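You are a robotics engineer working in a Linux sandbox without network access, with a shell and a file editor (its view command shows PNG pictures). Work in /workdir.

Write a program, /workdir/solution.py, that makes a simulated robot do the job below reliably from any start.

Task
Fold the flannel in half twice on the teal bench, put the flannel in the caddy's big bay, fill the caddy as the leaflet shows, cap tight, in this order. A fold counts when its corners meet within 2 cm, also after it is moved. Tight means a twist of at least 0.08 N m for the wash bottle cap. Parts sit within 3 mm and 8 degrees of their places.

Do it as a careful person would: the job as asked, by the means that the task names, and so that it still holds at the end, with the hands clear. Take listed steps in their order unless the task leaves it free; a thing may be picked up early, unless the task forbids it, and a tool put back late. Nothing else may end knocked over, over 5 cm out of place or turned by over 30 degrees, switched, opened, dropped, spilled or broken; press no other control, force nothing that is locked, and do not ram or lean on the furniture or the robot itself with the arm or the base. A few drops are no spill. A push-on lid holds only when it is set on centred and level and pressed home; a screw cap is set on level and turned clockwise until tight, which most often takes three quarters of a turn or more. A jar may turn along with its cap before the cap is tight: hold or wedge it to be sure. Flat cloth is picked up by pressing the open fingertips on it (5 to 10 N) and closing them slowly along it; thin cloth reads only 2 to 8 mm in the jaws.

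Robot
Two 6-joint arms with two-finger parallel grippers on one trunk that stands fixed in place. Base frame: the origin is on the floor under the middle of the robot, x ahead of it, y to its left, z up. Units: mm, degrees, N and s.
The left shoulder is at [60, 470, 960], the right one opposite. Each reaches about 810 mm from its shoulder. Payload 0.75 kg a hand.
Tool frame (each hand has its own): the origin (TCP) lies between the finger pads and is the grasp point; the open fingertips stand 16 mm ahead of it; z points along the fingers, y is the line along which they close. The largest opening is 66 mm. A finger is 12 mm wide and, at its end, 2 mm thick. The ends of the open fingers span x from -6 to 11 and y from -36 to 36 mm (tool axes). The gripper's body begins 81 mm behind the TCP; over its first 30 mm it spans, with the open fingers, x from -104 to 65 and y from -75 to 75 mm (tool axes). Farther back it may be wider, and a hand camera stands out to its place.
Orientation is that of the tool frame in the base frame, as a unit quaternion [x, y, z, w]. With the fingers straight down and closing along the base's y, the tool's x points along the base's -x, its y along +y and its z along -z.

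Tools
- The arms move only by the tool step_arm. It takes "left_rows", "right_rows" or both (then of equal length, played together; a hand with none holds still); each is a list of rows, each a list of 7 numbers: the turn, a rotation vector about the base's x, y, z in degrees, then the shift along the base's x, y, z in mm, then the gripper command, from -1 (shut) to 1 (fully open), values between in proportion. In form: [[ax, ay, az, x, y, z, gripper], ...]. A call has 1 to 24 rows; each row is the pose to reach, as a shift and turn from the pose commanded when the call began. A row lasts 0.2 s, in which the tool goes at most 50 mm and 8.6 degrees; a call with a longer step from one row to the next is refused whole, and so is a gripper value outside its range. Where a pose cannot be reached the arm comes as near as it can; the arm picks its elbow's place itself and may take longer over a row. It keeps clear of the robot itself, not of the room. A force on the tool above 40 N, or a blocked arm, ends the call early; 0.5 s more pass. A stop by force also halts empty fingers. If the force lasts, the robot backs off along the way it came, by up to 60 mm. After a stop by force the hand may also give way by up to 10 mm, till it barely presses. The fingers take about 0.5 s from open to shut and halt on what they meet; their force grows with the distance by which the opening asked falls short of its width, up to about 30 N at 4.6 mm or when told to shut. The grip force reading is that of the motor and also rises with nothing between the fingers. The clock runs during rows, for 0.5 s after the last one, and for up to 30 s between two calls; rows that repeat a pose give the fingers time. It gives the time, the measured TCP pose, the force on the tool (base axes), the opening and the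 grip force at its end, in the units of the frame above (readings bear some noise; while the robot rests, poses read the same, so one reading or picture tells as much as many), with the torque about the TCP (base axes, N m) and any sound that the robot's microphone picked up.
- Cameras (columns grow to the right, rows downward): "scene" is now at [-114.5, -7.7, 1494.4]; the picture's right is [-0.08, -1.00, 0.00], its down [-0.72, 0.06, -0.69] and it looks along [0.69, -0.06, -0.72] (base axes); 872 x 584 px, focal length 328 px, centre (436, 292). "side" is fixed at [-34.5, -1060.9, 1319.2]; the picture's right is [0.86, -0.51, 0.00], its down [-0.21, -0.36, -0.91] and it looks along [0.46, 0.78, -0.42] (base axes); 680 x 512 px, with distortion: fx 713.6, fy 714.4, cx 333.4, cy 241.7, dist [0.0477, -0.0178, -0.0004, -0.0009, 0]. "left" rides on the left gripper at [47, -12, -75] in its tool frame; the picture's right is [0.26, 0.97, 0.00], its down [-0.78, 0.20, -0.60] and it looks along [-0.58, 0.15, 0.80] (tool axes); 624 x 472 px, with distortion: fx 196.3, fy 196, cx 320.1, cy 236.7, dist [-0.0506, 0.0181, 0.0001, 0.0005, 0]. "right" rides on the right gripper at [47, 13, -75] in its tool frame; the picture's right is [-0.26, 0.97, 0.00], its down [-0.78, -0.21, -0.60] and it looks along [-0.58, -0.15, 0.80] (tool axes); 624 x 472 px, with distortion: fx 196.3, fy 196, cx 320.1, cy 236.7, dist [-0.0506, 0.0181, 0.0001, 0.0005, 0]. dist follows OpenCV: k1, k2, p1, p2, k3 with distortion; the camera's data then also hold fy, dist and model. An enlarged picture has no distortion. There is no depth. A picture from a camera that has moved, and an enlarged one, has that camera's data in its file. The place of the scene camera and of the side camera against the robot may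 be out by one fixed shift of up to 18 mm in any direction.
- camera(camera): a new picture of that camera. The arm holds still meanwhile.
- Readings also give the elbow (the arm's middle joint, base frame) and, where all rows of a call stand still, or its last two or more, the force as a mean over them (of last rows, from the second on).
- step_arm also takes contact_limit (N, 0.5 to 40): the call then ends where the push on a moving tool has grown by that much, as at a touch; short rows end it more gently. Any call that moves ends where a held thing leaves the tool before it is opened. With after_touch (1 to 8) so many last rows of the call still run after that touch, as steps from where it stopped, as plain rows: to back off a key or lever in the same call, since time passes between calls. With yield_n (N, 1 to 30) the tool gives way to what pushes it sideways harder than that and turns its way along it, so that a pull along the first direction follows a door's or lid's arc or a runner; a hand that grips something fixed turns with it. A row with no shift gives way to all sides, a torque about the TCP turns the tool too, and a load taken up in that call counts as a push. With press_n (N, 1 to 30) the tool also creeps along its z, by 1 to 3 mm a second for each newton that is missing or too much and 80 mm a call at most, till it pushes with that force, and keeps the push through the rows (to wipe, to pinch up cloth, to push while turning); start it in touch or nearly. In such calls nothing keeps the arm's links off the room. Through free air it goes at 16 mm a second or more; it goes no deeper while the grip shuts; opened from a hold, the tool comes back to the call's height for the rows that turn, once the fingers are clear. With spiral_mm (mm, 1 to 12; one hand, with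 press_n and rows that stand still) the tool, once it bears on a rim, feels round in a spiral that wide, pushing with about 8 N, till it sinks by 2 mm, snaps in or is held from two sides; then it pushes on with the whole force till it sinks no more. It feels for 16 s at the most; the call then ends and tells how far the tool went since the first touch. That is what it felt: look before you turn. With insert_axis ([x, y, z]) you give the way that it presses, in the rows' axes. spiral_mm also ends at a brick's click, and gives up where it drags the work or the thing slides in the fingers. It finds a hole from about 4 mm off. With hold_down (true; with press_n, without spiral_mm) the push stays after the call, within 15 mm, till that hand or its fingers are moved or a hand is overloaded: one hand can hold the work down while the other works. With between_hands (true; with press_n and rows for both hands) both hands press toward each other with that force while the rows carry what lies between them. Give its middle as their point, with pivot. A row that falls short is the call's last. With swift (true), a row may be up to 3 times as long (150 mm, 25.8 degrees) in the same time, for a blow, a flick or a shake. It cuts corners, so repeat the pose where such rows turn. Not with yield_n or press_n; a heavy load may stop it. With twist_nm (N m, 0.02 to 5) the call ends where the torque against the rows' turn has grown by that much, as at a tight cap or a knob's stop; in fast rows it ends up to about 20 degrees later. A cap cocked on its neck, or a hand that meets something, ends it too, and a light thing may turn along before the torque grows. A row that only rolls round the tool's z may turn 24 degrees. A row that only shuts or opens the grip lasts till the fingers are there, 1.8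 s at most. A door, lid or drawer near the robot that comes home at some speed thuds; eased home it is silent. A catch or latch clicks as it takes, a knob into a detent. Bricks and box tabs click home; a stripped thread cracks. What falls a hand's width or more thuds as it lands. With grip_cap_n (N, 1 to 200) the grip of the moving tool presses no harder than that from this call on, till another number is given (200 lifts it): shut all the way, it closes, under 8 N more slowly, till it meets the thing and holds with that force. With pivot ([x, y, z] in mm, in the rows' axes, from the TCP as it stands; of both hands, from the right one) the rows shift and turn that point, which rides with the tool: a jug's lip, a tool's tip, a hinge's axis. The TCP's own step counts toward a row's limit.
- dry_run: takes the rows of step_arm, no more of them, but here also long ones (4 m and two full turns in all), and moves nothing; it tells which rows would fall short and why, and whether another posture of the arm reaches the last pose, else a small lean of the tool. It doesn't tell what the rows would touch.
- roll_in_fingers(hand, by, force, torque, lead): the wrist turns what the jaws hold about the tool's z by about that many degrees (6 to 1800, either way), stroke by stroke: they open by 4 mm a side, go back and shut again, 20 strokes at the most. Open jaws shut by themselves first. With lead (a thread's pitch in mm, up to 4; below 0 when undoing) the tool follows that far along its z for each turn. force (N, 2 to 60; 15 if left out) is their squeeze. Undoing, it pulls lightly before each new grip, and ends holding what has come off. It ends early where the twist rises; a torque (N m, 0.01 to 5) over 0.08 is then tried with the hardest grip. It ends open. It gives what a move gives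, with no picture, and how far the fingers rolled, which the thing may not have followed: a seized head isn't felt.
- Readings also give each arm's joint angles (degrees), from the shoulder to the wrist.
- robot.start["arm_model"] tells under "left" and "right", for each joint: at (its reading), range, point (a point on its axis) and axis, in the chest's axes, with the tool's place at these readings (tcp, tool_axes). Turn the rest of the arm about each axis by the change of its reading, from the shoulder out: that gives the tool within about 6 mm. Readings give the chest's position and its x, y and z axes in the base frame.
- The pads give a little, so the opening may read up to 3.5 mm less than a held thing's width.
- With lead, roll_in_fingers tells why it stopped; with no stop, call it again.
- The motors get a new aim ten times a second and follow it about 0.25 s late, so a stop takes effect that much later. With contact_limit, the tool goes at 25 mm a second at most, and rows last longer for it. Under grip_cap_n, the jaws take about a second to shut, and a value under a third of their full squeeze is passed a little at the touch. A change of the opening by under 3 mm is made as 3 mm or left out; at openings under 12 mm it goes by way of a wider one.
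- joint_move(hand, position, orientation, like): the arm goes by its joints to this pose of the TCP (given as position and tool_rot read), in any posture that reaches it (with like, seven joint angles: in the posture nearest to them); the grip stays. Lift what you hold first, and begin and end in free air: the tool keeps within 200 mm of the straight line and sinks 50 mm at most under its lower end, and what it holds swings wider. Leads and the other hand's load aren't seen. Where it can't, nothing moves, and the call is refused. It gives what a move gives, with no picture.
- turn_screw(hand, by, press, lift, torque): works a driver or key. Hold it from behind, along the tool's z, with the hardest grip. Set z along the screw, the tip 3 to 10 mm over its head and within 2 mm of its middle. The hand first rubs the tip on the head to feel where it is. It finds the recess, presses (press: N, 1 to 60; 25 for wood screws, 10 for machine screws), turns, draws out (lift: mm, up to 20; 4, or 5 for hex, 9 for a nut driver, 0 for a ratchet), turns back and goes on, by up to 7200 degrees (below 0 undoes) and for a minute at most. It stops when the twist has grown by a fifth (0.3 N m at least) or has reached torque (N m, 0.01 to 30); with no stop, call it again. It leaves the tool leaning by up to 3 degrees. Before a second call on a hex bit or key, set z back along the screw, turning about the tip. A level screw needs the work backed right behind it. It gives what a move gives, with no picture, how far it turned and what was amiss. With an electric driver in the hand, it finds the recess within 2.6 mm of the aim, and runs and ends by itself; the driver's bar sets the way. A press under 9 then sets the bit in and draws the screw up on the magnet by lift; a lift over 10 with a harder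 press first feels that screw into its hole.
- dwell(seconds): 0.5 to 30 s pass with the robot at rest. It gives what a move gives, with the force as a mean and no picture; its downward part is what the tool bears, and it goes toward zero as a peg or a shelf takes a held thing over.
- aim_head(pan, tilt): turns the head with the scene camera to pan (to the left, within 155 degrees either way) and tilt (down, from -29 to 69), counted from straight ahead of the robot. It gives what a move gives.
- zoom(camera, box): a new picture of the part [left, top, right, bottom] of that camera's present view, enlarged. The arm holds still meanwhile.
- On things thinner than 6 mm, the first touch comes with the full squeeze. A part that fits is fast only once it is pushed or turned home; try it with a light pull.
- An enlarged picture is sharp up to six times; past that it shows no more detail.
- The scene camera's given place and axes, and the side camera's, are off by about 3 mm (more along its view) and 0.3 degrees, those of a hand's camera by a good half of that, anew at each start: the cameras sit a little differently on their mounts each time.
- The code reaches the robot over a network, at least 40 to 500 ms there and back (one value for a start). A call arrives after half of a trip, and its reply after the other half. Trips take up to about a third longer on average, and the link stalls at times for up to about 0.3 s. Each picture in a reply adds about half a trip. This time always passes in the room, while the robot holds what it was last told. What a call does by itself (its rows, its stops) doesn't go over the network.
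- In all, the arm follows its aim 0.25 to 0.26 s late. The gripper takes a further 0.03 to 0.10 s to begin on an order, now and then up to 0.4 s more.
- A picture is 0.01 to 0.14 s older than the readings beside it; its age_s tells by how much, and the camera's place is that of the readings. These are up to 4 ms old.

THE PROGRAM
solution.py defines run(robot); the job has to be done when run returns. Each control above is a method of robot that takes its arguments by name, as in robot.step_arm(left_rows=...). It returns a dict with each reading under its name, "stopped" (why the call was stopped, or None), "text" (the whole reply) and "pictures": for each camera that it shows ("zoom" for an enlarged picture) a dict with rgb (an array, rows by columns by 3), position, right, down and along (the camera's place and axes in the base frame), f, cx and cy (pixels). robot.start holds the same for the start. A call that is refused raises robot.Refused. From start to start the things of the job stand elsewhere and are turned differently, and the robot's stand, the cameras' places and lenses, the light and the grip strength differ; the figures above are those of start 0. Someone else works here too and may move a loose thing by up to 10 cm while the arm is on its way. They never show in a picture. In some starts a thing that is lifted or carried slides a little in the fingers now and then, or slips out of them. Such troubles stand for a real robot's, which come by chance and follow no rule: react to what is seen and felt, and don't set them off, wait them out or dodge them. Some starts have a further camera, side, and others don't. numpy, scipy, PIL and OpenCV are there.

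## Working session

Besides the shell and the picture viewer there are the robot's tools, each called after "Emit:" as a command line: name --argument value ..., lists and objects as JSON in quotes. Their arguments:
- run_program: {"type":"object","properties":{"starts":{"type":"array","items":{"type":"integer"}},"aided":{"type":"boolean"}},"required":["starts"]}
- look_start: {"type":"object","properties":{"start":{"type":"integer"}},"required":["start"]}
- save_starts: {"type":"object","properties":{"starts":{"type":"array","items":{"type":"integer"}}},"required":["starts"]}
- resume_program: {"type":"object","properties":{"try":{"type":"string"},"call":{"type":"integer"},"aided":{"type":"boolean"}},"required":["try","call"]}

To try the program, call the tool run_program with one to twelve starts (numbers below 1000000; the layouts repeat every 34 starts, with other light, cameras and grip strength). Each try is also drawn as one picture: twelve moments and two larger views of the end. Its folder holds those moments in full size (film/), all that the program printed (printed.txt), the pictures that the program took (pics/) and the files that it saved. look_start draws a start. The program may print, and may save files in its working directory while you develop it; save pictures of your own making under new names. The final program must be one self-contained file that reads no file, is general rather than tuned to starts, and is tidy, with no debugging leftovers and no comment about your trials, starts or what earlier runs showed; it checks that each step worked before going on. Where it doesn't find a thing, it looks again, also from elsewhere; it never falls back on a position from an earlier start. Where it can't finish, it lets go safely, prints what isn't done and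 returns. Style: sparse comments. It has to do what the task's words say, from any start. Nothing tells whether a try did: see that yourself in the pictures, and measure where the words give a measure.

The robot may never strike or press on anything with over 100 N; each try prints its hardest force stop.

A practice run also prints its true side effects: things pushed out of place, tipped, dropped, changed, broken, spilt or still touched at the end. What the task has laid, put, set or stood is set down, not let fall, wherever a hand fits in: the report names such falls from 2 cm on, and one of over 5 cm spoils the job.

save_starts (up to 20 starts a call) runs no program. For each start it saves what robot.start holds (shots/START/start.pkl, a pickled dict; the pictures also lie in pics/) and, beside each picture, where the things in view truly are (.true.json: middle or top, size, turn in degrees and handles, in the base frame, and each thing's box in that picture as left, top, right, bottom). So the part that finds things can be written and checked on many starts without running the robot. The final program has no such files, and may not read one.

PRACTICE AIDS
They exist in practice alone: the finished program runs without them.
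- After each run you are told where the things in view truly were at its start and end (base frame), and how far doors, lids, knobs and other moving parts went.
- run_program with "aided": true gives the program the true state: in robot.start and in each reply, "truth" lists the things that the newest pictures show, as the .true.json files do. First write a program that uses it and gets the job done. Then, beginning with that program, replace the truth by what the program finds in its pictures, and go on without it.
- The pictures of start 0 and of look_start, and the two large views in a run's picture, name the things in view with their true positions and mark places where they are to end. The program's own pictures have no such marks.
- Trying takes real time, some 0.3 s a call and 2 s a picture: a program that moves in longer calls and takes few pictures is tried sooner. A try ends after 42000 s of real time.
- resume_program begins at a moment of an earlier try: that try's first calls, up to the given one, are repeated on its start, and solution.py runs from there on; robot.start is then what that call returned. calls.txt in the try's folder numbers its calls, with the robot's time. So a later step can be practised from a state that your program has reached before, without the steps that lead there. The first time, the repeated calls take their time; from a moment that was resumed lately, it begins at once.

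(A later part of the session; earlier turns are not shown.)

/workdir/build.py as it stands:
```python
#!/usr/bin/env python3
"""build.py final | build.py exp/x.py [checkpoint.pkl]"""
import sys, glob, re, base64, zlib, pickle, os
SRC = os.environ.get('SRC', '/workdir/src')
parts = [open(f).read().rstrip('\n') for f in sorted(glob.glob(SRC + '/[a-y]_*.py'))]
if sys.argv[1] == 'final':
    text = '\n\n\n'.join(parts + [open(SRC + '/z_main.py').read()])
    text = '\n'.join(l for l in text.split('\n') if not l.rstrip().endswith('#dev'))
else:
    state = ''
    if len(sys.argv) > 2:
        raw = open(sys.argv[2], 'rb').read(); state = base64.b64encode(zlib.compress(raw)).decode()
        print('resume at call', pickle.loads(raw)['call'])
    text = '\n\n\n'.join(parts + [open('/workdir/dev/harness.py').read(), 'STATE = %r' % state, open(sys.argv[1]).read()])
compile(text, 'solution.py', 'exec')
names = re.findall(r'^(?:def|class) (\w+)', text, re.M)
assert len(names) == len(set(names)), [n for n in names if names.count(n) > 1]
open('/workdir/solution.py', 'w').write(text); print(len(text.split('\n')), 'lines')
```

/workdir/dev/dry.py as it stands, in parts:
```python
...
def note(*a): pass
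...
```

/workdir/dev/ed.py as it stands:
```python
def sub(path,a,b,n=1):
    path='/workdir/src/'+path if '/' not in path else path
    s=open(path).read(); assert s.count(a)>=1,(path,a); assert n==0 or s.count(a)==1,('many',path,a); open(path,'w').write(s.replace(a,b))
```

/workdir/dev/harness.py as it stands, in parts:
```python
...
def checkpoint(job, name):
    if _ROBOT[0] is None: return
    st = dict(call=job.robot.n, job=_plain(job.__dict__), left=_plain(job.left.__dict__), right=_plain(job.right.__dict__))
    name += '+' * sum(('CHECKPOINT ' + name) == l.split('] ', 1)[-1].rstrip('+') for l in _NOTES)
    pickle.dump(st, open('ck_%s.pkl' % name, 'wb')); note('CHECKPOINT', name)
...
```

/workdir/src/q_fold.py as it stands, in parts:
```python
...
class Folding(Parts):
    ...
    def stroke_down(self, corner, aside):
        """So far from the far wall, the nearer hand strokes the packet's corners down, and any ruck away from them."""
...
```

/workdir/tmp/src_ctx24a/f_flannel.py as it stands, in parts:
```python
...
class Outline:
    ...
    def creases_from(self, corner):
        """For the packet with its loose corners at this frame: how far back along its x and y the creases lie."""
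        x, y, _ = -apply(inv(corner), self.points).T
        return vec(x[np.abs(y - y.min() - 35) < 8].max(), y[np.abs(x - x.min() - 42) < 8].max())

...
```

View /workdir/tmp/a.png

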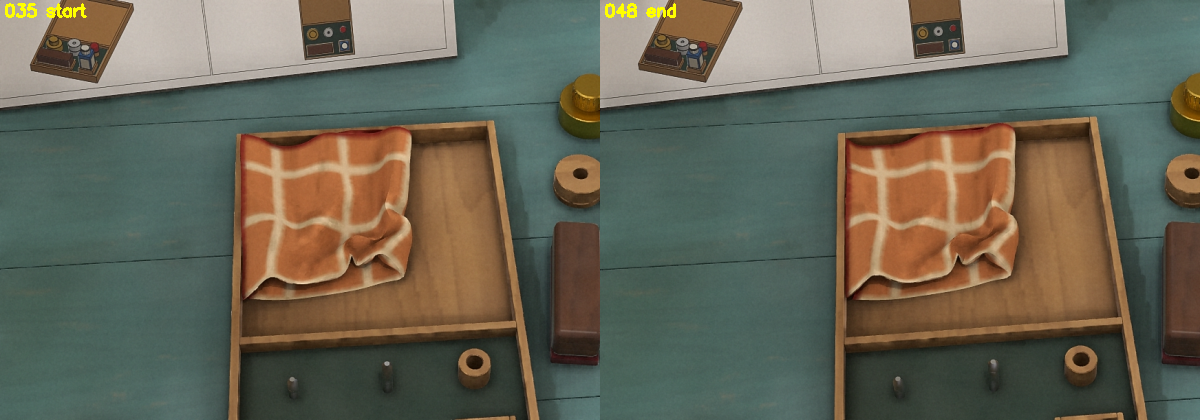

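```bash
cd /workdir && cp -r src tmp/src_ctx25a && wc -l src/*.py && cat src/q_fold.py
```

```text
   242 src/a_geom.py
   333 src/b_arm.py
   224 src/c_fit.py
   204 src/d_shapes.py
    82 src/e_room.py
    79 src/f_flannel.py
   111 src/m_bench.py
   440 src/p_parts.py
   442 src/q_fold.py
    31 src/y_job.py
     3 src/z_main.py
  2191 total
# ---------------------------------------------------------------- folding

# For so many layers: the jaws' opening when they are set on the cloth, their push, down to what opening they push,
# and how far from the left and the right edge they stand.
PINCHES = {1: (38, 6, 0, 20, 14), 2: (50, 18, 21, 24, 27)}
# The jaws' opening on the second crease when they clamp all its layers, and when they hold any of it.
FULL_BITE, ANY_BITE = (2.25, 6), (1.2, 14)
SQUARED = 117  # from the second crease to a wall, when the ends of all layers bear against it


def tip_pose(arm, p, yaw=0.0, width=0.0, lean=10.0, dip=0.0):
    """The hand turned to the other one, jaws along yaw, its nearer fingertip at p (z from the bench).
    It leans further, and then tips forward, as far as its reach demands."""
    side = np.sign(arm.shoulder[1])
    for total in np.arange(lean, 85):
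        over = min(total, max(lean, 35))
        R = rot(np.cross(toward(yaw), UP) * (dip + total - over) * DEG) @ hand_pose(p, yaw - 90 * side, over)[:3, :3]
        T = pose(p + UP * (BENCH + 6 * np.sin(over * DEG)), R) @ pose((-4, side * width / 2, -TIP))
        if arm.stretch(T) < -8:
            break
    return T


def level_pose(arm, p, facing, lean=0.0, lean_to=None, dip=0.0, width=0.0):
    """The middle between the fingertips at p (z from the bench), or with a width the right one, which dips under the other.
    The hand leans further if its reach demands."""
    for lean in np.arange(lean, 60, 0.5):
        R = rot(toward(facing) * dip * DEG) @ hand_pose(p, facing, lean, lean_to)[:3, :3]
        T = pose(p + UP * (BENCH + 6 * np.sin(lean * DEG)), R) @ pose((-4, width / 2, -TIP))
        if arm.stretch(T) < -10:
            break
    return T


def above(p, height):
    return np.asarray(p) * (1, 1, 0) + height * UP


class Folding(Parts):
    """Folds the flannel with both hands beside the caddy, and brings it into the bay."""

    def flannel(self):
        """With the hands out of the way: the outline of the flannel on the bench."""
        self.park_both()
        low, high = self.caddy[:3, 3] + vec(-240, 60, 0), self.caddy[:3, 3] + vec(260, 700, 0)
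        view = self.scene(box_corners(low, high))
        view.hide(apply(self.caddy, box_corners((-165, -103, 0), (165, 103, RIM))), 2)
        view.hide(apply(self.leaflet, PAGE * (1, 1, 0.94) + 18 * UP), 0)
        points = flannel_points(view, low, high, 2)
        if len(points) < 8000:
            raise Trouble("the flannel was not found")
        outline = Outline(points if len(points) > 70000 else flannel_points(view, low, high, 5))
        note('outline', outline.corners[:, :2].round().tolist(), 2 * outline.half[:2], outline.yaw); cloth_note(self, view, 'flannel', seen=outline.corners)  #dev
        return outline

    # Hands on the cloth

    def poses(self, points, yaw=0.0, leans=(26, 38), **shape):
        """Poses for the hands at these points. Close together they lean apart."""
        poses = {arm: tip_pose(arm, p, yaw, **shape) for arm, p in points.items()}
        if len(points) == 2 and norm(points[self.left] - points[self.right]) < 200:
            left, right = leans
            poses[self.right] = tip_pose(self.right, points[self.right], yaw, lean=right, **shape)
            lean = np.degrees(np.arcsin(poses[self.right][:3, 2] @ toward(yaw + 90)))
            poses[self.left] = tip_pose(self.left, points[self.left], yaw, lean=left + max(right - lean, -6), **shape)
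        return poses

    def move(self, stops, speed, yaw=0.0, trim=False, arms=None, **shape):
        poses = [self.poses(points, yaw, **shape) for points in stops]
        go({arm: [P[arm] for P in poses] for arm in arms or stops[0]}, speed=speed, width=shape.get("width"), trim=trim)

    def hover(self, points, yaw=0.0, **shape):
        for arm, T in self.poses(points, yaw, **shape).items():
            self.travel(T, arm=arm, width=shape.get("width", 0))

    def press(self, arms, drop, force, tries=5):
        """Lowers the hands by drop and presses down with about this force, until they are raised again."""
        free = {arm: np.clip(arm.value("wrist_force")[2], 1.5, 6) for arm in arms}
        more = dict.fromkeys(arms, force)
        for lower in [drop] + [0] * (tries - 1):
            for arm in more:
                arm.push += more[arm]
            if lower:
                go({arm: [shifted(arm.aim, -UP * lower)] for arm in more}, speed=30)
            else:
                play({arm: ([arm.holding(arm.goal)], arm.grip) for arm in more})
            short = {arm: force + free[arm] - arm.value("wrist_force")[2] for arm in more}
            note('  press', [(a.side, '%.1f push %.1f f %.1f' % (tip_height(a), a.push, force - short[a]), a.value('wrist_force')[:2]) for a in more])  #dev
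            more = {arm: max(min(short[arm], force), (580 / norm((arm.aim[:3, 3] - arm.shoulder)[:2])) ** 2)
                    for arm in more if short[arm] > force / 5}
            if not more:
                break

    def tow(self, arm, spot, shift):
        """Pulls the flannel along by a spot near its leading edge, under the shut fingertips."""
        T = hand_pose(above(spot, BENCH + 2), heading(shift), 20) @ pose((-4, 0, -TIP))
        self.travel(shifted(T, 40 * UP), arm=arm, width=0)
        arm.go(shifted(T, 10 * UP), speed=80)
        self.press([arm], 10, 8)
        arm.go(shifted(arm.aim, shift), speed=40)
        note('  towed', shift, arm.value('wrist_force'), tip_height(arm))  #dev
        arm.go(shifted(arm.aim, 50 * UP), speed=80)

    def slide(self, outline, end, spots, **shape):
        """Drags the flannel to this pose under the shut fingertips, set on these spots of it, without swinging it out."""
        def least(T):
            return apply(T, SQUARE * outline.half).min(0) * vec(1, 1, 0)

        def at(T, height):
            return {arm: above(apply(T, spot), height) for arm, spot in spots.items()}

        change = gap(end, outline.T)
        bound = np.minimum(least(outline.T), least(end))
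        path = [nudged(outline.T, change * s) for s in np.linspace(0, 1, int(norm(change * vec(1, 1, 0, 0, 0, 190)) / 25) + 2)]
        path = [shifted(T, np.maximum(bound - least(T), 0)) for T in path]
        self.hover(at(path[0], 40), **shape)
        self.move([at(path[0], 12)], 80, **shape)
        self.press(spots, 11, 5)
        self.move([at(T, 1) for T in path[1:]], 70, **shape)
        note('  slid', [(a.side, a.value('wrist_force')) for a in spots])  #dev
        self.move([at(path[-1], 50)], 80, **shape)

    def gather(self, arms, force, width=0):
        """Shuts the pressing fingers slowly. From this width on they only brush the cloth."""
        for _ in range(4):
            try:
                set_widths(arms, width, int((arms[0].width - width) / 8) + 1)
                break
            except Stopped:
                if max(arm.width for arm in arms) < width + 5:
                    break
                for arm in arms:
                    arm.grip = arm.grip_for(arm.width)
                self.press(arms, 0, force)
        if width:
            cloth_note(self, self.scene(widened(self.left.aim[None, :3, 3], 160)), 'gathered')  #dev
            for arm in arms:
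                arm.push = 0.0
            with suppress(Stopped):
                go({arm: [shifted(arm.T, UP)] for arm in arms}, speed=30)
            note('  raised', [round(tip_height(a), 1) for a in arms], [round(a.value('wrist_force')[2]) for a in arms])  #dev
        for _ in range(2):
            with suppress(Stopped):
                return set_widths(arms, 0, int(arms[0].width / 8) + 1)

    # The folds

    def pinch_middle(self, outline, layers):
        """Pinches up a ridge across the flannel's middle, with all its layers. Returns the two points that are held,
        or None if the flannel is no longer where the outline has it."""
        yaw, ahead, missing = outline.yaw, toward(outline.yaw), self.hands
        local = apply(inv(outline.T), outline.points)
        across = local[np.abs(local[:, 0]) < 22, 1]
        width, force, ridge, left, right = PINCHES[layers]
        spots = [(0, y, 1.5 * layers) for y in (across.max() - left, across.min() + right)]
        points = dict(zip(self.hands, apply(outline.T, spots)))

        def at(height):
            return {arm: above(p - ahead * width / 2, height) for arm, p in points.items()}

        def holds(arm):
            view = arm.look(widened(points[arm][None], 60))
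            lines = [line_near(view, points[arm] + way * 42 * ahead, ahead, 12) for way in (-1, 1)]
            keep_view(view, what='ridge', seen=[p for p in lines if p is not None]); note('  ridge', arm.side, arm.width, [p if p is None else round(float((p - points[arm]) @ ahead), 1) for p in lines])  #dev
            return 2.5 < arm.width < 8.7 if layers > 1 and arm is self.left else 1.1 < arm.width < 12

        self.hover(at(35), yaw, width=width)
        for attempt in range(4):
            self.move([at(20)], 50, yaw, True, missing, width=width)
            for arm in missing:
                view = arm.look(widened(points[arm][None], 40))
                seen = line_near(view, points[arm], ahead, 18)
                note('  line', arm.side, seen if seen is None else (seen - points[arm]) @ ahead); keep_view(view, what='line', seen=seen)  #dev
                if seen is None and not (attempt or outline.steady):
                    return None
                points[arm] = points[arm] if seen is None else seen
            self.move([at(10)], 40, yaw, True, missing, width=width)
            self.press(missing, 9, force + attempt)
            note('  tips', [(a.side, apply(a.T, (4, 0, TIP)) - points[a]) for a in missing])  #dev
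            self.gather(missing, force, ridge)
            cloth_note(self, self.scene(widened(outline.corners, 40)), 'pinched')  #dev
            missing = [arm for arm in missing if not holds(arm)]
            if not missing:
                return points
            set_widths(missing, width, 2)
        raise Trouble("the flannel could not be pinched up")

    def fold(self, outline, layers):
        """Lifts the flannel by its middle line till both halves hang, and lays it down away from the robot."""
        points = self.pinch_middle(outline, layers)
        if not points:
            return
        apart = norm(points[self.left] - points[self.right])
        x, y = self.place[0], self.place[1] + 32
        x = min(x + 80, self.right.shoulder[0] + np.sqrt(700 ** 2 - (y - self.right.shoulder[1]) ** 2))

        def at(back, height):
            return {self.left: vec(x - back, y + apart, height), self.right: vec(x - back, y, height)}

        self.move([{arm: above(p, height) for arm, p in points.items()} for height in (60, 160)], 80, outline.yaw)
        cloth_note(self, self.scene(widened(outline.corners, 40)), 'lifted')  #dev
        self.move([at(168, 155)], 80)
        checkpoint(self, 'hung%d' % layers)  #dev
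        self.move([at(153, 138), at(103, 108), at(55, 64), at(14, 18), at(0, 3 + 3 * layers)], 80)
        set_widths(self.hands, 28, 2)
        self.move([at(-6, 35), at(0, 70)], 60, width=28)
        checkpoint(self, 'fold%d' % layers)  #dev

    @property
    def place(self):
        """Where the middle of the flannel's right edge is to lie for a fold: beside the caddy, as near as the bench allows."""
        return vec(max(self.caddy[0, 3] - 55, 380), self.caddy[1, 3] + 125, 0)

    def right_reach(self, p):
        return norm((p - self.right.shoulder)[:2])

    def next_move(self, outline, layers):
        """Folds the flannel if it lies right for that, or else draws it there. Halved, it has to lie lengthwise."""
        half, crosswise = HALF / layers, layers > 1 and outline.half[0] < outline.half[1]
        end = flat_pose(self.place[0], self.place[1] + half, -92 * crosswise)
        back = np.clip(305 - min(end[0, 3], outline.T[0, 3] + 99 * crosswise), -110, 0)
        spots = [(back, 120, 0), (back, -125, 0)] if layers == 1 else [(115, 20, 0), (back, -10, 0)]
        spots = dict(zip(self.hands, apply(flat_pose(0, 0, 90 * crosswise, 0), spots)))
        room = outline.corners[1:3, 1].min() - self.place[1] + 5
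        pinch = apply(outline.T, (0, -half, 0))
        if self.right_reach(apply(outline.T, spots[self.right])) > 705 and room > 15:
            self.tow(self.left, apply(outline.T, (np.clip(6 * outline.yaw, -50, 90), 22 - outline.half[1], 0)), toward(-90) * room)
        elif crosswise or abs(outline.yaw) > 10 or pinch[0] < 345 or self.right_reach(pinch) > max(self.right_reach(self.place) + 12, 640):
            self.slide(outline, end, spots)
        else:
            checkpoint(self, 'placed%d' % layers)  #dev
            self.fold(outline, layers)

    def fold_twice(self):
        """Looks at the flannel before each move, and goes by the size that it has."""
        corners = 0
        for _ in range(14):
            outline = self.flannel()
            outline.steady, corners = norm(outline.corners - corners) < 12, outline.corners.copy()
            try:
                if outline.measures(HALF, HALF, 36):
                    return self.square_up()
                if outline.measures(2 * HALF, 2 * HALF + 8, 30):
                    outline.complete()
                    self.next_move(outline, 1)
                elif outline.measures(HALF, 2 * HALF, 32):
                    self.next_move(outline, 2)
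                else:
                    raise Trouble("the flannel does not lie flat and square")
            except Stopped:
                self.let_be()
        raise Trouble("the flannel could not be folded")

    # The folded packet

    @property
    def bay(self):
        return self.caddy @ pose(above(BAY, 0))

    def packet(self):
        """With the hands out of the way: the outline of the folded flannel, in the bay or beside it."""
        self.park_both()
        low, high = self.bay[:3, 3] + vec(-300, -115, 0), self.bay[:3, 3] + vec(135, 450, 0)
        view = self.scene(box_corners(low, high))
        points = flannel_points(view, low, high, 12, 0.65)
        if len(points) < 8000:
            raise Trouble("the flannel was not found")
        outline, red = Outline(points), view.pick(redness(view), view.project(points + 12 * UP))
        view.hide(np.r_[points[::40], points[::40] + 30 * UP], 8)
        self.follow_caddy(view)
        if outline.T[1, 3] > self.bay[1, 3] + 97:
            outline.turn_to_hems(red)
        note('packet', apply(inv(self.bay), outline.corners)[:, :2].round().tolist(), 2 * outline.half[:2], outline.yaw, 45.0); cloth_note(self, view, 'packet', seen=outline.corners)  #dev
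        return outline

    def line_up(self, outline, end, within):
        """Slides and turns the packet toward end, by about a quarter turn at the most. False if it lies there."""
        miss = gap(end, outline.T)[[0, 1, 5]] / (1, 1, DEG)
        if (np.abs(miss) < within).all():
            return False
        turn = miss[2] * (1.11 if abs(miss[2]) < 108 else 0.6)
        way, aside = toward(80 - turn / 2 - outline.yaw), toward(90 - outline.yaw)
        left, right = (size * way / np.abs(way).max() for size in (51, -43))
        right = right + aside * max(self.caddy[1, 3] + 150 - apply(outline.T, right)[1], 0)
        self.slide(outline, flat_pose(*end[:2, 3], outline.yaw + turn), {self.left: left, self.right: right}, leans=(36, 33))
        return True

    def set_on(self, arm, T, width, force=6):
        """Sets the fingertips down from above, and presses."""
        self.travel(shifted(T, 50 * UP), arm=arm, width=width)
        arm.go(shifted(T, 17 * UP), speed=80, trim=True)
        self.press([arm], 17, force, force - 1)

    def knock_up(self, outline, wall):
        """The left hand holds the packet by its second crease. In turns, the right fingertips push its open side in,
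        and both take it along till the ends of all layers stand against the wall."""
        left, right = self.hands
        start = outline.folded_corner()
        side = apply(inv(start), outline.points)[:, 0].max()
        narrow, along = min(124, side - 40), apply(inv(wall) @ start, (120, 0, 0))[0]
        near, away = (wall @ flat_pose(along, -length, 4, 0) @ pose((-120, 0, 0)) for length in (SQUARED, SQUARED + 42))
        stops = [(start, narrow), (start, narrow + 10), (near, narrow + 8), (away, narrow + 8)]
        stops += [(away, narrow - 2), (away, narrow + 8), (near, narrow + 6)]

        def hold(T):
            return level_pose(left, above(apply(T, (84, 38, 0)), 3), heading(T[:3, 1]) + 6, 28)

        def finger(T, width, height=0):
            p = np.minimum(apply(inv(wall) @ T, (width + 3, 112, 0)), (np.inf, -28, 0))
            return tip_pose(right, above(apply(wall, p), height), lean=25, dip=10)

        note('  knock', side, *(inv(wall) @ start)[:2, 3])  #dev
        self.set_on(left, hold(start), 66)
        self.set_on(right, finger(start, side + 10), 0, 2)
        go({left: [hold(T) for T, _ in stops], right: [finger(*stop) for stop in stops]}, speed=30)
        cloth_note(self, self.scene(widened(outline.corners, 90)), 'sided')  #dev
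        right.go(finger(near, narrow + 32, 4), finger(near, narrow + 46, 50), speed=50)

    def square_up(self):
        """Brings the packet's corners together on the bench, against the caddy's wall."""
        knocks = 0
        for _ in range(9):
            outline = self.packet()
            wall = self.caddy @ flat_pose(0, 103, 180, 0)
            if knocks and outline.creases_from(wall)[1] < 143 + 5 * knocks:
                note('squared', outline.creases_from(wall)[1]); checkpoint(self, 'squared')  #dev
                return
            with suppress(Stopped):
                if not self.line_up(outline, flat_pose(max(wall[0, 3] - 60, 400), wall[1, 3] + 106, 180), (25, 40, 15)):
                    checkpoint(self, 'turned')  #dev
                    self.knock_up(outline, wall)
                    knocks += 1
            self.let_be()
        raise Trouble("the flannel's corners could not be brought together")

    # Into the bay

    def scoop(self, outline, steadied, bite):
        """One fingertip goes under the second crease and raises it, and the other one closes on it in the air.
        If steadied, the left hand keeps the packet from giving way. The packet is hauled if the jaws' opening is
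        within these bounds, and else laid back. Returns whether the crease was caught at all."""
        arm = self.right if steadied or self.right_reach(outline.T[:3, 3]) < 718 else self.left
        crease = outline.folded_corner(0)

        def at(inward, height, width):
            p = above(apply(crease, (68, inward, 0)), height)
            return level_pose(arm, p, outline.yaw, 6, outline.yaw + 5, 18, width)

        if steadied:
            self.set_on(self.left, tip_pose(self.left, above(apply(crease, (68, 118, 0)), 4), lean=46), 0, 3)
        self.set_on(arm, at(-12, 0, OPEN), OPEN, 2)
        arm.go(at(19, 0, OPEN), speed=30)
        note('  tips', apply(inv(crease) @ arm.T, (4, -33, TIP)), tip_height(arm))  #dev
        way = np.r_[np.linspace((22, 2, 61), (42, 20, 36), 6), np.linspace((42, 20, 36), (46, 22, 0), 6)]
        arm.follow([at(*stop) for stop in way], width=way[:, 2])
        caught = arm.width > ANY_BITE[0]
        note('  bite', arm.width)  #dev
        if bite[0] < arm.width < bite[1]:
            if steadied:
                self.rise(self.left, 80)
            arm.go(at(55, 50, 0), speed=50)
            note('  crease', arm.width); cloth_note(self, self.scene(widened(outline.corners, 60)), 'scooped')  #dev
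            self.haul(arm)
        else:
            arm.follow([at(*stop) for stop in way[::-2]], width=way[::-2, 2])
        return caught

    def haul(self, arm):
        """Draws the packet over the wall by its raised crease, and lays that down in the bay."""
        for stops in (((-45, 150, 88, 15), (-15, 125, 90, 5), (8, 95, 90, -5), (8, 50, 75, 0)), ((3, 0, 60, 0), (-4, -46, 25, 0), (-4, -60, 12, 0))):
            points = [above(apply(self.bay, (x, y, 0)), height) for x, y, height, _ in stops]
            arm.go(*(level_pose(arm, p, stop[3], 15, arm.bearing(p)) for p, stop in zip(points, stops)), speed=60)
            cloth_note(self, self.scene(widened(points[-1][None] + vec(0, 50, BENCH - 30), 150)), 'hauled')  #dev
        arm.set_width(28, 2)
        arm.go(shifted(arm.aim, 60 * UP), speed=60)

    def drag(self, poses, spot, width):
        """Drags the packet over the bay's floor through these poses, under the open right fingertips set on this spot of it."""
        arm = self.right
        first, *way = (level_pose(arm, above(apply(T, spot), BAY[2] + 3), heading(T[:3, 1]) - 12) for T in poses)
        self.set_on(arm, first, width)
        arm.go(*way, speed=40)
        cloth_note(self, self.scene(widened(arm.aim[None, :3, 3], 140)), 'dragged')  #dev
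        arm.go(shifted(arm.aim, 50 * UP), speed=60)

    def into_corner(self, outline, corner, row):
        """Squares the packet in the bay's corner, held this far from its second crease: by turns its open side and its ends."""
        start = outline.folded_corner()
        free = apply(inv(start), outline.points)[:, 1].max() + 14
        stops = ((172, free, 0), (132, free, -2), (146, free, -1), (146, 111, 2), (146, 132, 0), (128, 132, -2), (137, SQUARED, 1))
        note('  knock', free - 14, *(inv(corner) @ start)[:2, 3])  #dev
        self.drag([start] + [corner @ flat_pose(-x, -y, turn, 0) for x, y, turn in stops], (78, row, 0), 66)

    def stroke_down(self, corner, aside):
        """So far from the far wall, the nearer hand strokes the packet's corners down, and any ruck away from them."""
        arm = self.left if corner[1, 3] > -10 else self.right
        points = [above(apply(corner, (-aside, -y, 0)), BAY[2] + z) for y, z in ((3, 45), (3, 34), (4, 16), (13, 11), (22, 7))]
        first, second, *way = (level_pose(arm, p, arm.bearing(p), 10) for p in points)
        self.park_both()
        cloth_note(self, self.scene(widened(corner[None, :3, 3] - vec(60, 50, 0), 100)), 'knocked')  #dev
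        self.travel(first, arm=arm, width=0)
        arm.go(second, speed=40, trim=True)
        arm.go(*way, speed=40, trim=True)
        self.press([arm], 5, 2, 1)
        note('  stroked', arm.side, 180 - tilt_of(arm.T), apply(inv(corner) @ arm.T, (4, 0, TIP)) - (0, 0, BAY[2]))  #dev
        arm.go(shifted(arm.aim, 50 * UP), speed=60)

    def stow(self):
        """Turns the packet's second crease toward the caddy, brings the packet over the wall and squares it in the bay."""
        scoops, knocks, caught = 0, 0, True
        for _ in range(20):
            outline = self.packet()
            corner, local = self.bay @ pose((92, 97, 0)), apply(inv(self.bay), outline.points)
            middle, (low, high), over = local.mean(0), np.percentile(local, (1, 99), axis=0), local[local[:, 1] < 85]
            inside = -97 < low[0] < -25 and -99 < low[1] and high[1] < 101
            if inside and knocks and (outline.creases_from(corner) < (147 + 3 * knocks, 129 + 2 * knocks)).all():
                note('stowed', outline.creases_from(corner), low, high); checkpoint(self, 'stowed')  #dev
                return
            with suppress(Stopped):
                if inside:
                    checkpoint(self, 'inside')  #dev
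                    self.into_corner(outline, corner, 42 + 16 * (knocks % 2))
                    self.stroke_down(corner, 15)
                    knocks += 1
                elif len(over) > 1500:
                    self.drag([self.bay @ pose(middle), self.bay], over.mean(0) - middle, 30)
                elif scoops > 4:
                    break
                elif not self.line_up(outline, flat_pose(max(self.caddy[0, 3] - 85, 350), self.caddy[1, 3] + 222, 32), (18, 12, 12)):
                    checkpoint(self, 'beside')  #dev
                    scoops += 1
                    caught = self.scoop(outline, not caught, FULL_BITE if scoops < 3 else ANY_BITE)
            self.let_be()
        raise Trouble("the flannel could not be brought into the bay")

    def let_be(self):
        """Opens the hands that pinch the flannel, close over it, and raises them."""
        for arm in self.hands:
            if arm.width < 20 and arm.aim[2, 3] < BENCH + 130:
                arm.go(shifted(arm.aim, UP * min(BENCH + 42 - arm.aim[2, 3], 0)), speed=50)
                arm.set_width(46, 2)
            self.rise(arm, 80)
```

```bash
cd /workdir/dev && cat > /tmp/e.py <<'EOF'
from ed import sub
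sub('q_fold.py', '''        scoops, knocks, caught = 0, 0, True
        for _ in range(20):''', '''        scoops, knocks, strokes, caught = 0, 0, 0, True
        for _ in range(22):''')
sub('q_fold.py', '''            if inside and knocks and (outline.creases_from(corner) < (147 + 3 * knocks, 129 + 2 * knocks)).all():
                note('stowed', outline.creases_from(corner), low, high); checkpoint(self, 'stowed')  #dev
                return
            with suppress(Stopped):
                if inside:
''', '''            squared = inside and knocks and (outline.creases_from(corner) < (147 + 3 * knocks, 129 + 2 * knocks)).all()
            raised = (local @ vec(1, 1, 0)).max() > 201  # a corner that rides up the walls shows beyond them
            note('  top corner', (local @ vec(1, 1, 0)).max(), squared)  #dev
            if squared and (strokes > 1 or not raised):
                note('stowed', outline.creases_from(corner), low, high); checkpoint(self, 'stowed')  #dev
                return
            with suppress(Stopped):
                if squared:
                    strokes += 1
                    self.stroke_down(corner, 7 + 4 * strokes)
                elif inside:
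''')
EOF
python3 - < /tmp/e.py; cat dry.py | head -80; cat ../exp/f8.py
```

```text
# kinematic dry run of the cloth phase for each layout: least clearances by step
from lib import *
import inspect
from scipy.spatial import cKDTree
def note(*a): pass
REC=[]
def body(w): return np.r_[hand_points(w),lattice((-116,-22,-138),(-62,22,-94),11),lattice((-30,-35,-200),(30,35,-100),15),lattice((-19,-76,-100),(19,76,-73),12),lattice((40,-36,-118),(80,36,-78),10)]
_cmd=Arm.commands
def commands(self,path,trim=False):
    self.path=list(path); return _cmd(self,path,False)
Arm.commands=commands
def play(moves,**o):
    st=inspect.stack(0)[::-1]; st=[f for f in st if 'src/' in f.filename]; names=[f.function for f in st]; line=[f.lineno for f in st if f.filename.endswith('q_fold.py') and f.function not in ('move','press','hover','gather')][-1:]
    step='/'.join(n for n in names if n in ('square_up','into_corner','stroke_down','line_up','knock_up','stow','tow','slide','pinch_middle','fold','scoop','haul','park','let_be','travel'))+str(line)
    n=len(next(iter(moves.values()))[0])
    for k in range(n):
        for a in moves:
            if len(getattr(a,'path',[]))==n: a.now=a.path[k]
            a.grip=float(np.broadcast_to(moves[a][1],n)[k])
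        REC.append((step,[(a.now,a.width) for a in job.hands]))
    for a in moves: a.q=a.goal; a.read=a._chain(a.q)[0]; a.path=[]
import lib; lib.play=play; lib.note=note; lib.tip_height=lambda a:0; lib.tilt_of=getattr(lib,'tilt_of',lambda T:0); lib.cloth_note=lambda *a,**k:0; lib.line_near=lambda v,g,*a:g; lib.keep_view=lambda *a,**k:0
Arm.width=property(lambda a:max(3,33*(a.grip+1)))
Arm.value=lambda a,n: vec(0,0,30) if 'force' in n else np.array(a.reply[f"{a.side}_{n}"],float)
Arm.sync=lambda a:None; Arm.look=lambda *a:None
def rect(T,a,b):
    o=Outline(apply(T,lattice((-a,-b,0),(a,b,0),3)))
    if max(a,b)<100:
        q=round((o.yaw-heading(T[:3,0]))/90); o.corners,o.half[:2]=np.roll(o.corners,q,0),np.roll(o.half[:2],q)
    return o
class Dry(Job):
    def scene(s,*a): return None
    def parked(s):
        for a in s.hands: s.park(a)
    def flannel(s): s.parked(); return s.state
    def packet(s): s.parked(); return s.state
    def tow(s,arm,spot,shift): Job.tow(s,arm,spot,shift); s.state=Outline(s.state.points+shift)
    def slide(s,o,end,spots,**k):
        Job.slide(s,o,end,spots,**k); s.state=rect(end,*o.half[:2])
    def fold(s,o,layers):
        Job.fold(s,o,layers); tip=apply(s.right.aim,(4,0,TIP))
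        s.state=rect(flat_pose(tip[0]-80,tip[1]-PINCHES[layers][4]+o.half[1],90*(layers-1)),76,o.half[1])
    def scoop(s,o,st,b): return Job.scoop(s,o,bool(os.environ.get("RETRY")),b)
    def haul(s,a): Job.haul(s,a); s.state=rect(s.bay@pose((5,-10,0)),78,78)
    def knock_up(s,o,w): Job.knock_up(s,o,w); s.state=rect(flat_pose(o.T[0,3],w[1,3]+68,185),78,68)
    def into_corner(s,o,c,r): Job.into_corner(s,o,c,r); s.state=rect(c@pose((-73,-64,0)),73,64)
seen=set()
for k in (map(int,sys.argv[1:]) if sys.argv[1:] else range(34)):
    tr={t['name']:t for t in truth(k)}; c=tr['record care caddy']['centre']; key=(round(c[0]/10),round(c[1]/10))
    if key in seen and not sys.argv[1:]: continue
    seen.add(key)
    f=Fake(); f.start=shot(k); job=Dry(f); job.caddy=flat_pose(c[0],c[1]); job.area=job.caddy[:3,3]
    job.leaflet=spot_leaflet(View(f.start["pictures"]["scene"]),job.caddy)
    for a in job.hands: a.rest(); a.now=a.aim
    P=np.array(tr['flannel']['own_corners'],float); o=Outline(P); job.state=rect(o.T,153,152)
    REC.clear(); job.fold_twice(); job.stow()
    solids=caddy_solids(job.caddy); slab=Solid(flat_pose(-115,0),300,700,-100,95)
    res={}
    for step,hands in REC:
        if 'park' in step or os.environ.get('ONLY','') not in step: continue
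        pts=[apply(T,body(w)) for T,w in hands]; up=[apply(T,body(w)[body(w)[:,2]<-55]) for T,w in hands]
        d=dict(hh=cKDTree(pts[0]).query(pts[1],distance_upper_bound=60)[0].min() if norm(hands[0][0][:3,3]-hands[1][0][:3,3])<260 else 99)
        for s,p,u,(T,w),a in zip('LR',pts,up,hands,job.hands):
            d[s+'caddy']=min(x.distance(p).min() for x in solids) if T[2,3]<BENCH+120 else 99
            d[s+'leaf']=Solid(job.leaflet@pose((90,0,0)),90,214,0,310).distance(p).min(); d[s+'slab']=slab.distance(p).min(); d[s+'low']=u[:,2].min()-BENCH; d[s+'reach']=8-a.stretch(T)
        for n,v in d.items(): res.setdefault(step,{})[n]=min(res.get(step,{}).get(n,99),v)
    print(k,c[:2])
    for step,d in res.items():
        bad={n:round(v) for n,v in d.items() if v<(13 if 'low' in n else 7.5 if 'reach' in n else 5 if n=='hh' else 2.3)}
        if bad: print('    ',step,bad)
    if os.environ.get('SEQ'):
        last=None
        for step,hands in REC:
            if os.environ['SEQ'] in step and step!=last: print(step,[(apply(T,(4,0,TIP))-job.caddy[:3,3]).round().tolist() for T,w in hands])
            last=step
def experiment(job):
    steps = job.steps()
    job.do(steps[job.caddy is not None:3])
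```

```bash
cd /workdir/dev && (time ONLY=stroke_down timeout 550 python3 dry.py) 2>&1 | tail -40; cd .. && ./build.py exp/f8.py
```

```text
0 [435.0, -70.0]
1 [435.0, -20.0]
2 [435.0, -120.0]
3 [485.0, -70.0]
     stow/stroke_down[404] {'Lcaddy': 0}
5 [535.0, -170.0]
7 [385.0, -70.0]
8 [485.0, -170.0]
14 [435.0, -170.0]
     stow/stroke_down[404] {'Rcaddy': 2}
27 [485.0, -120.0]

real	0m38.383s
user	0m37.846s
sys	0m0.169s
2318 lines
```

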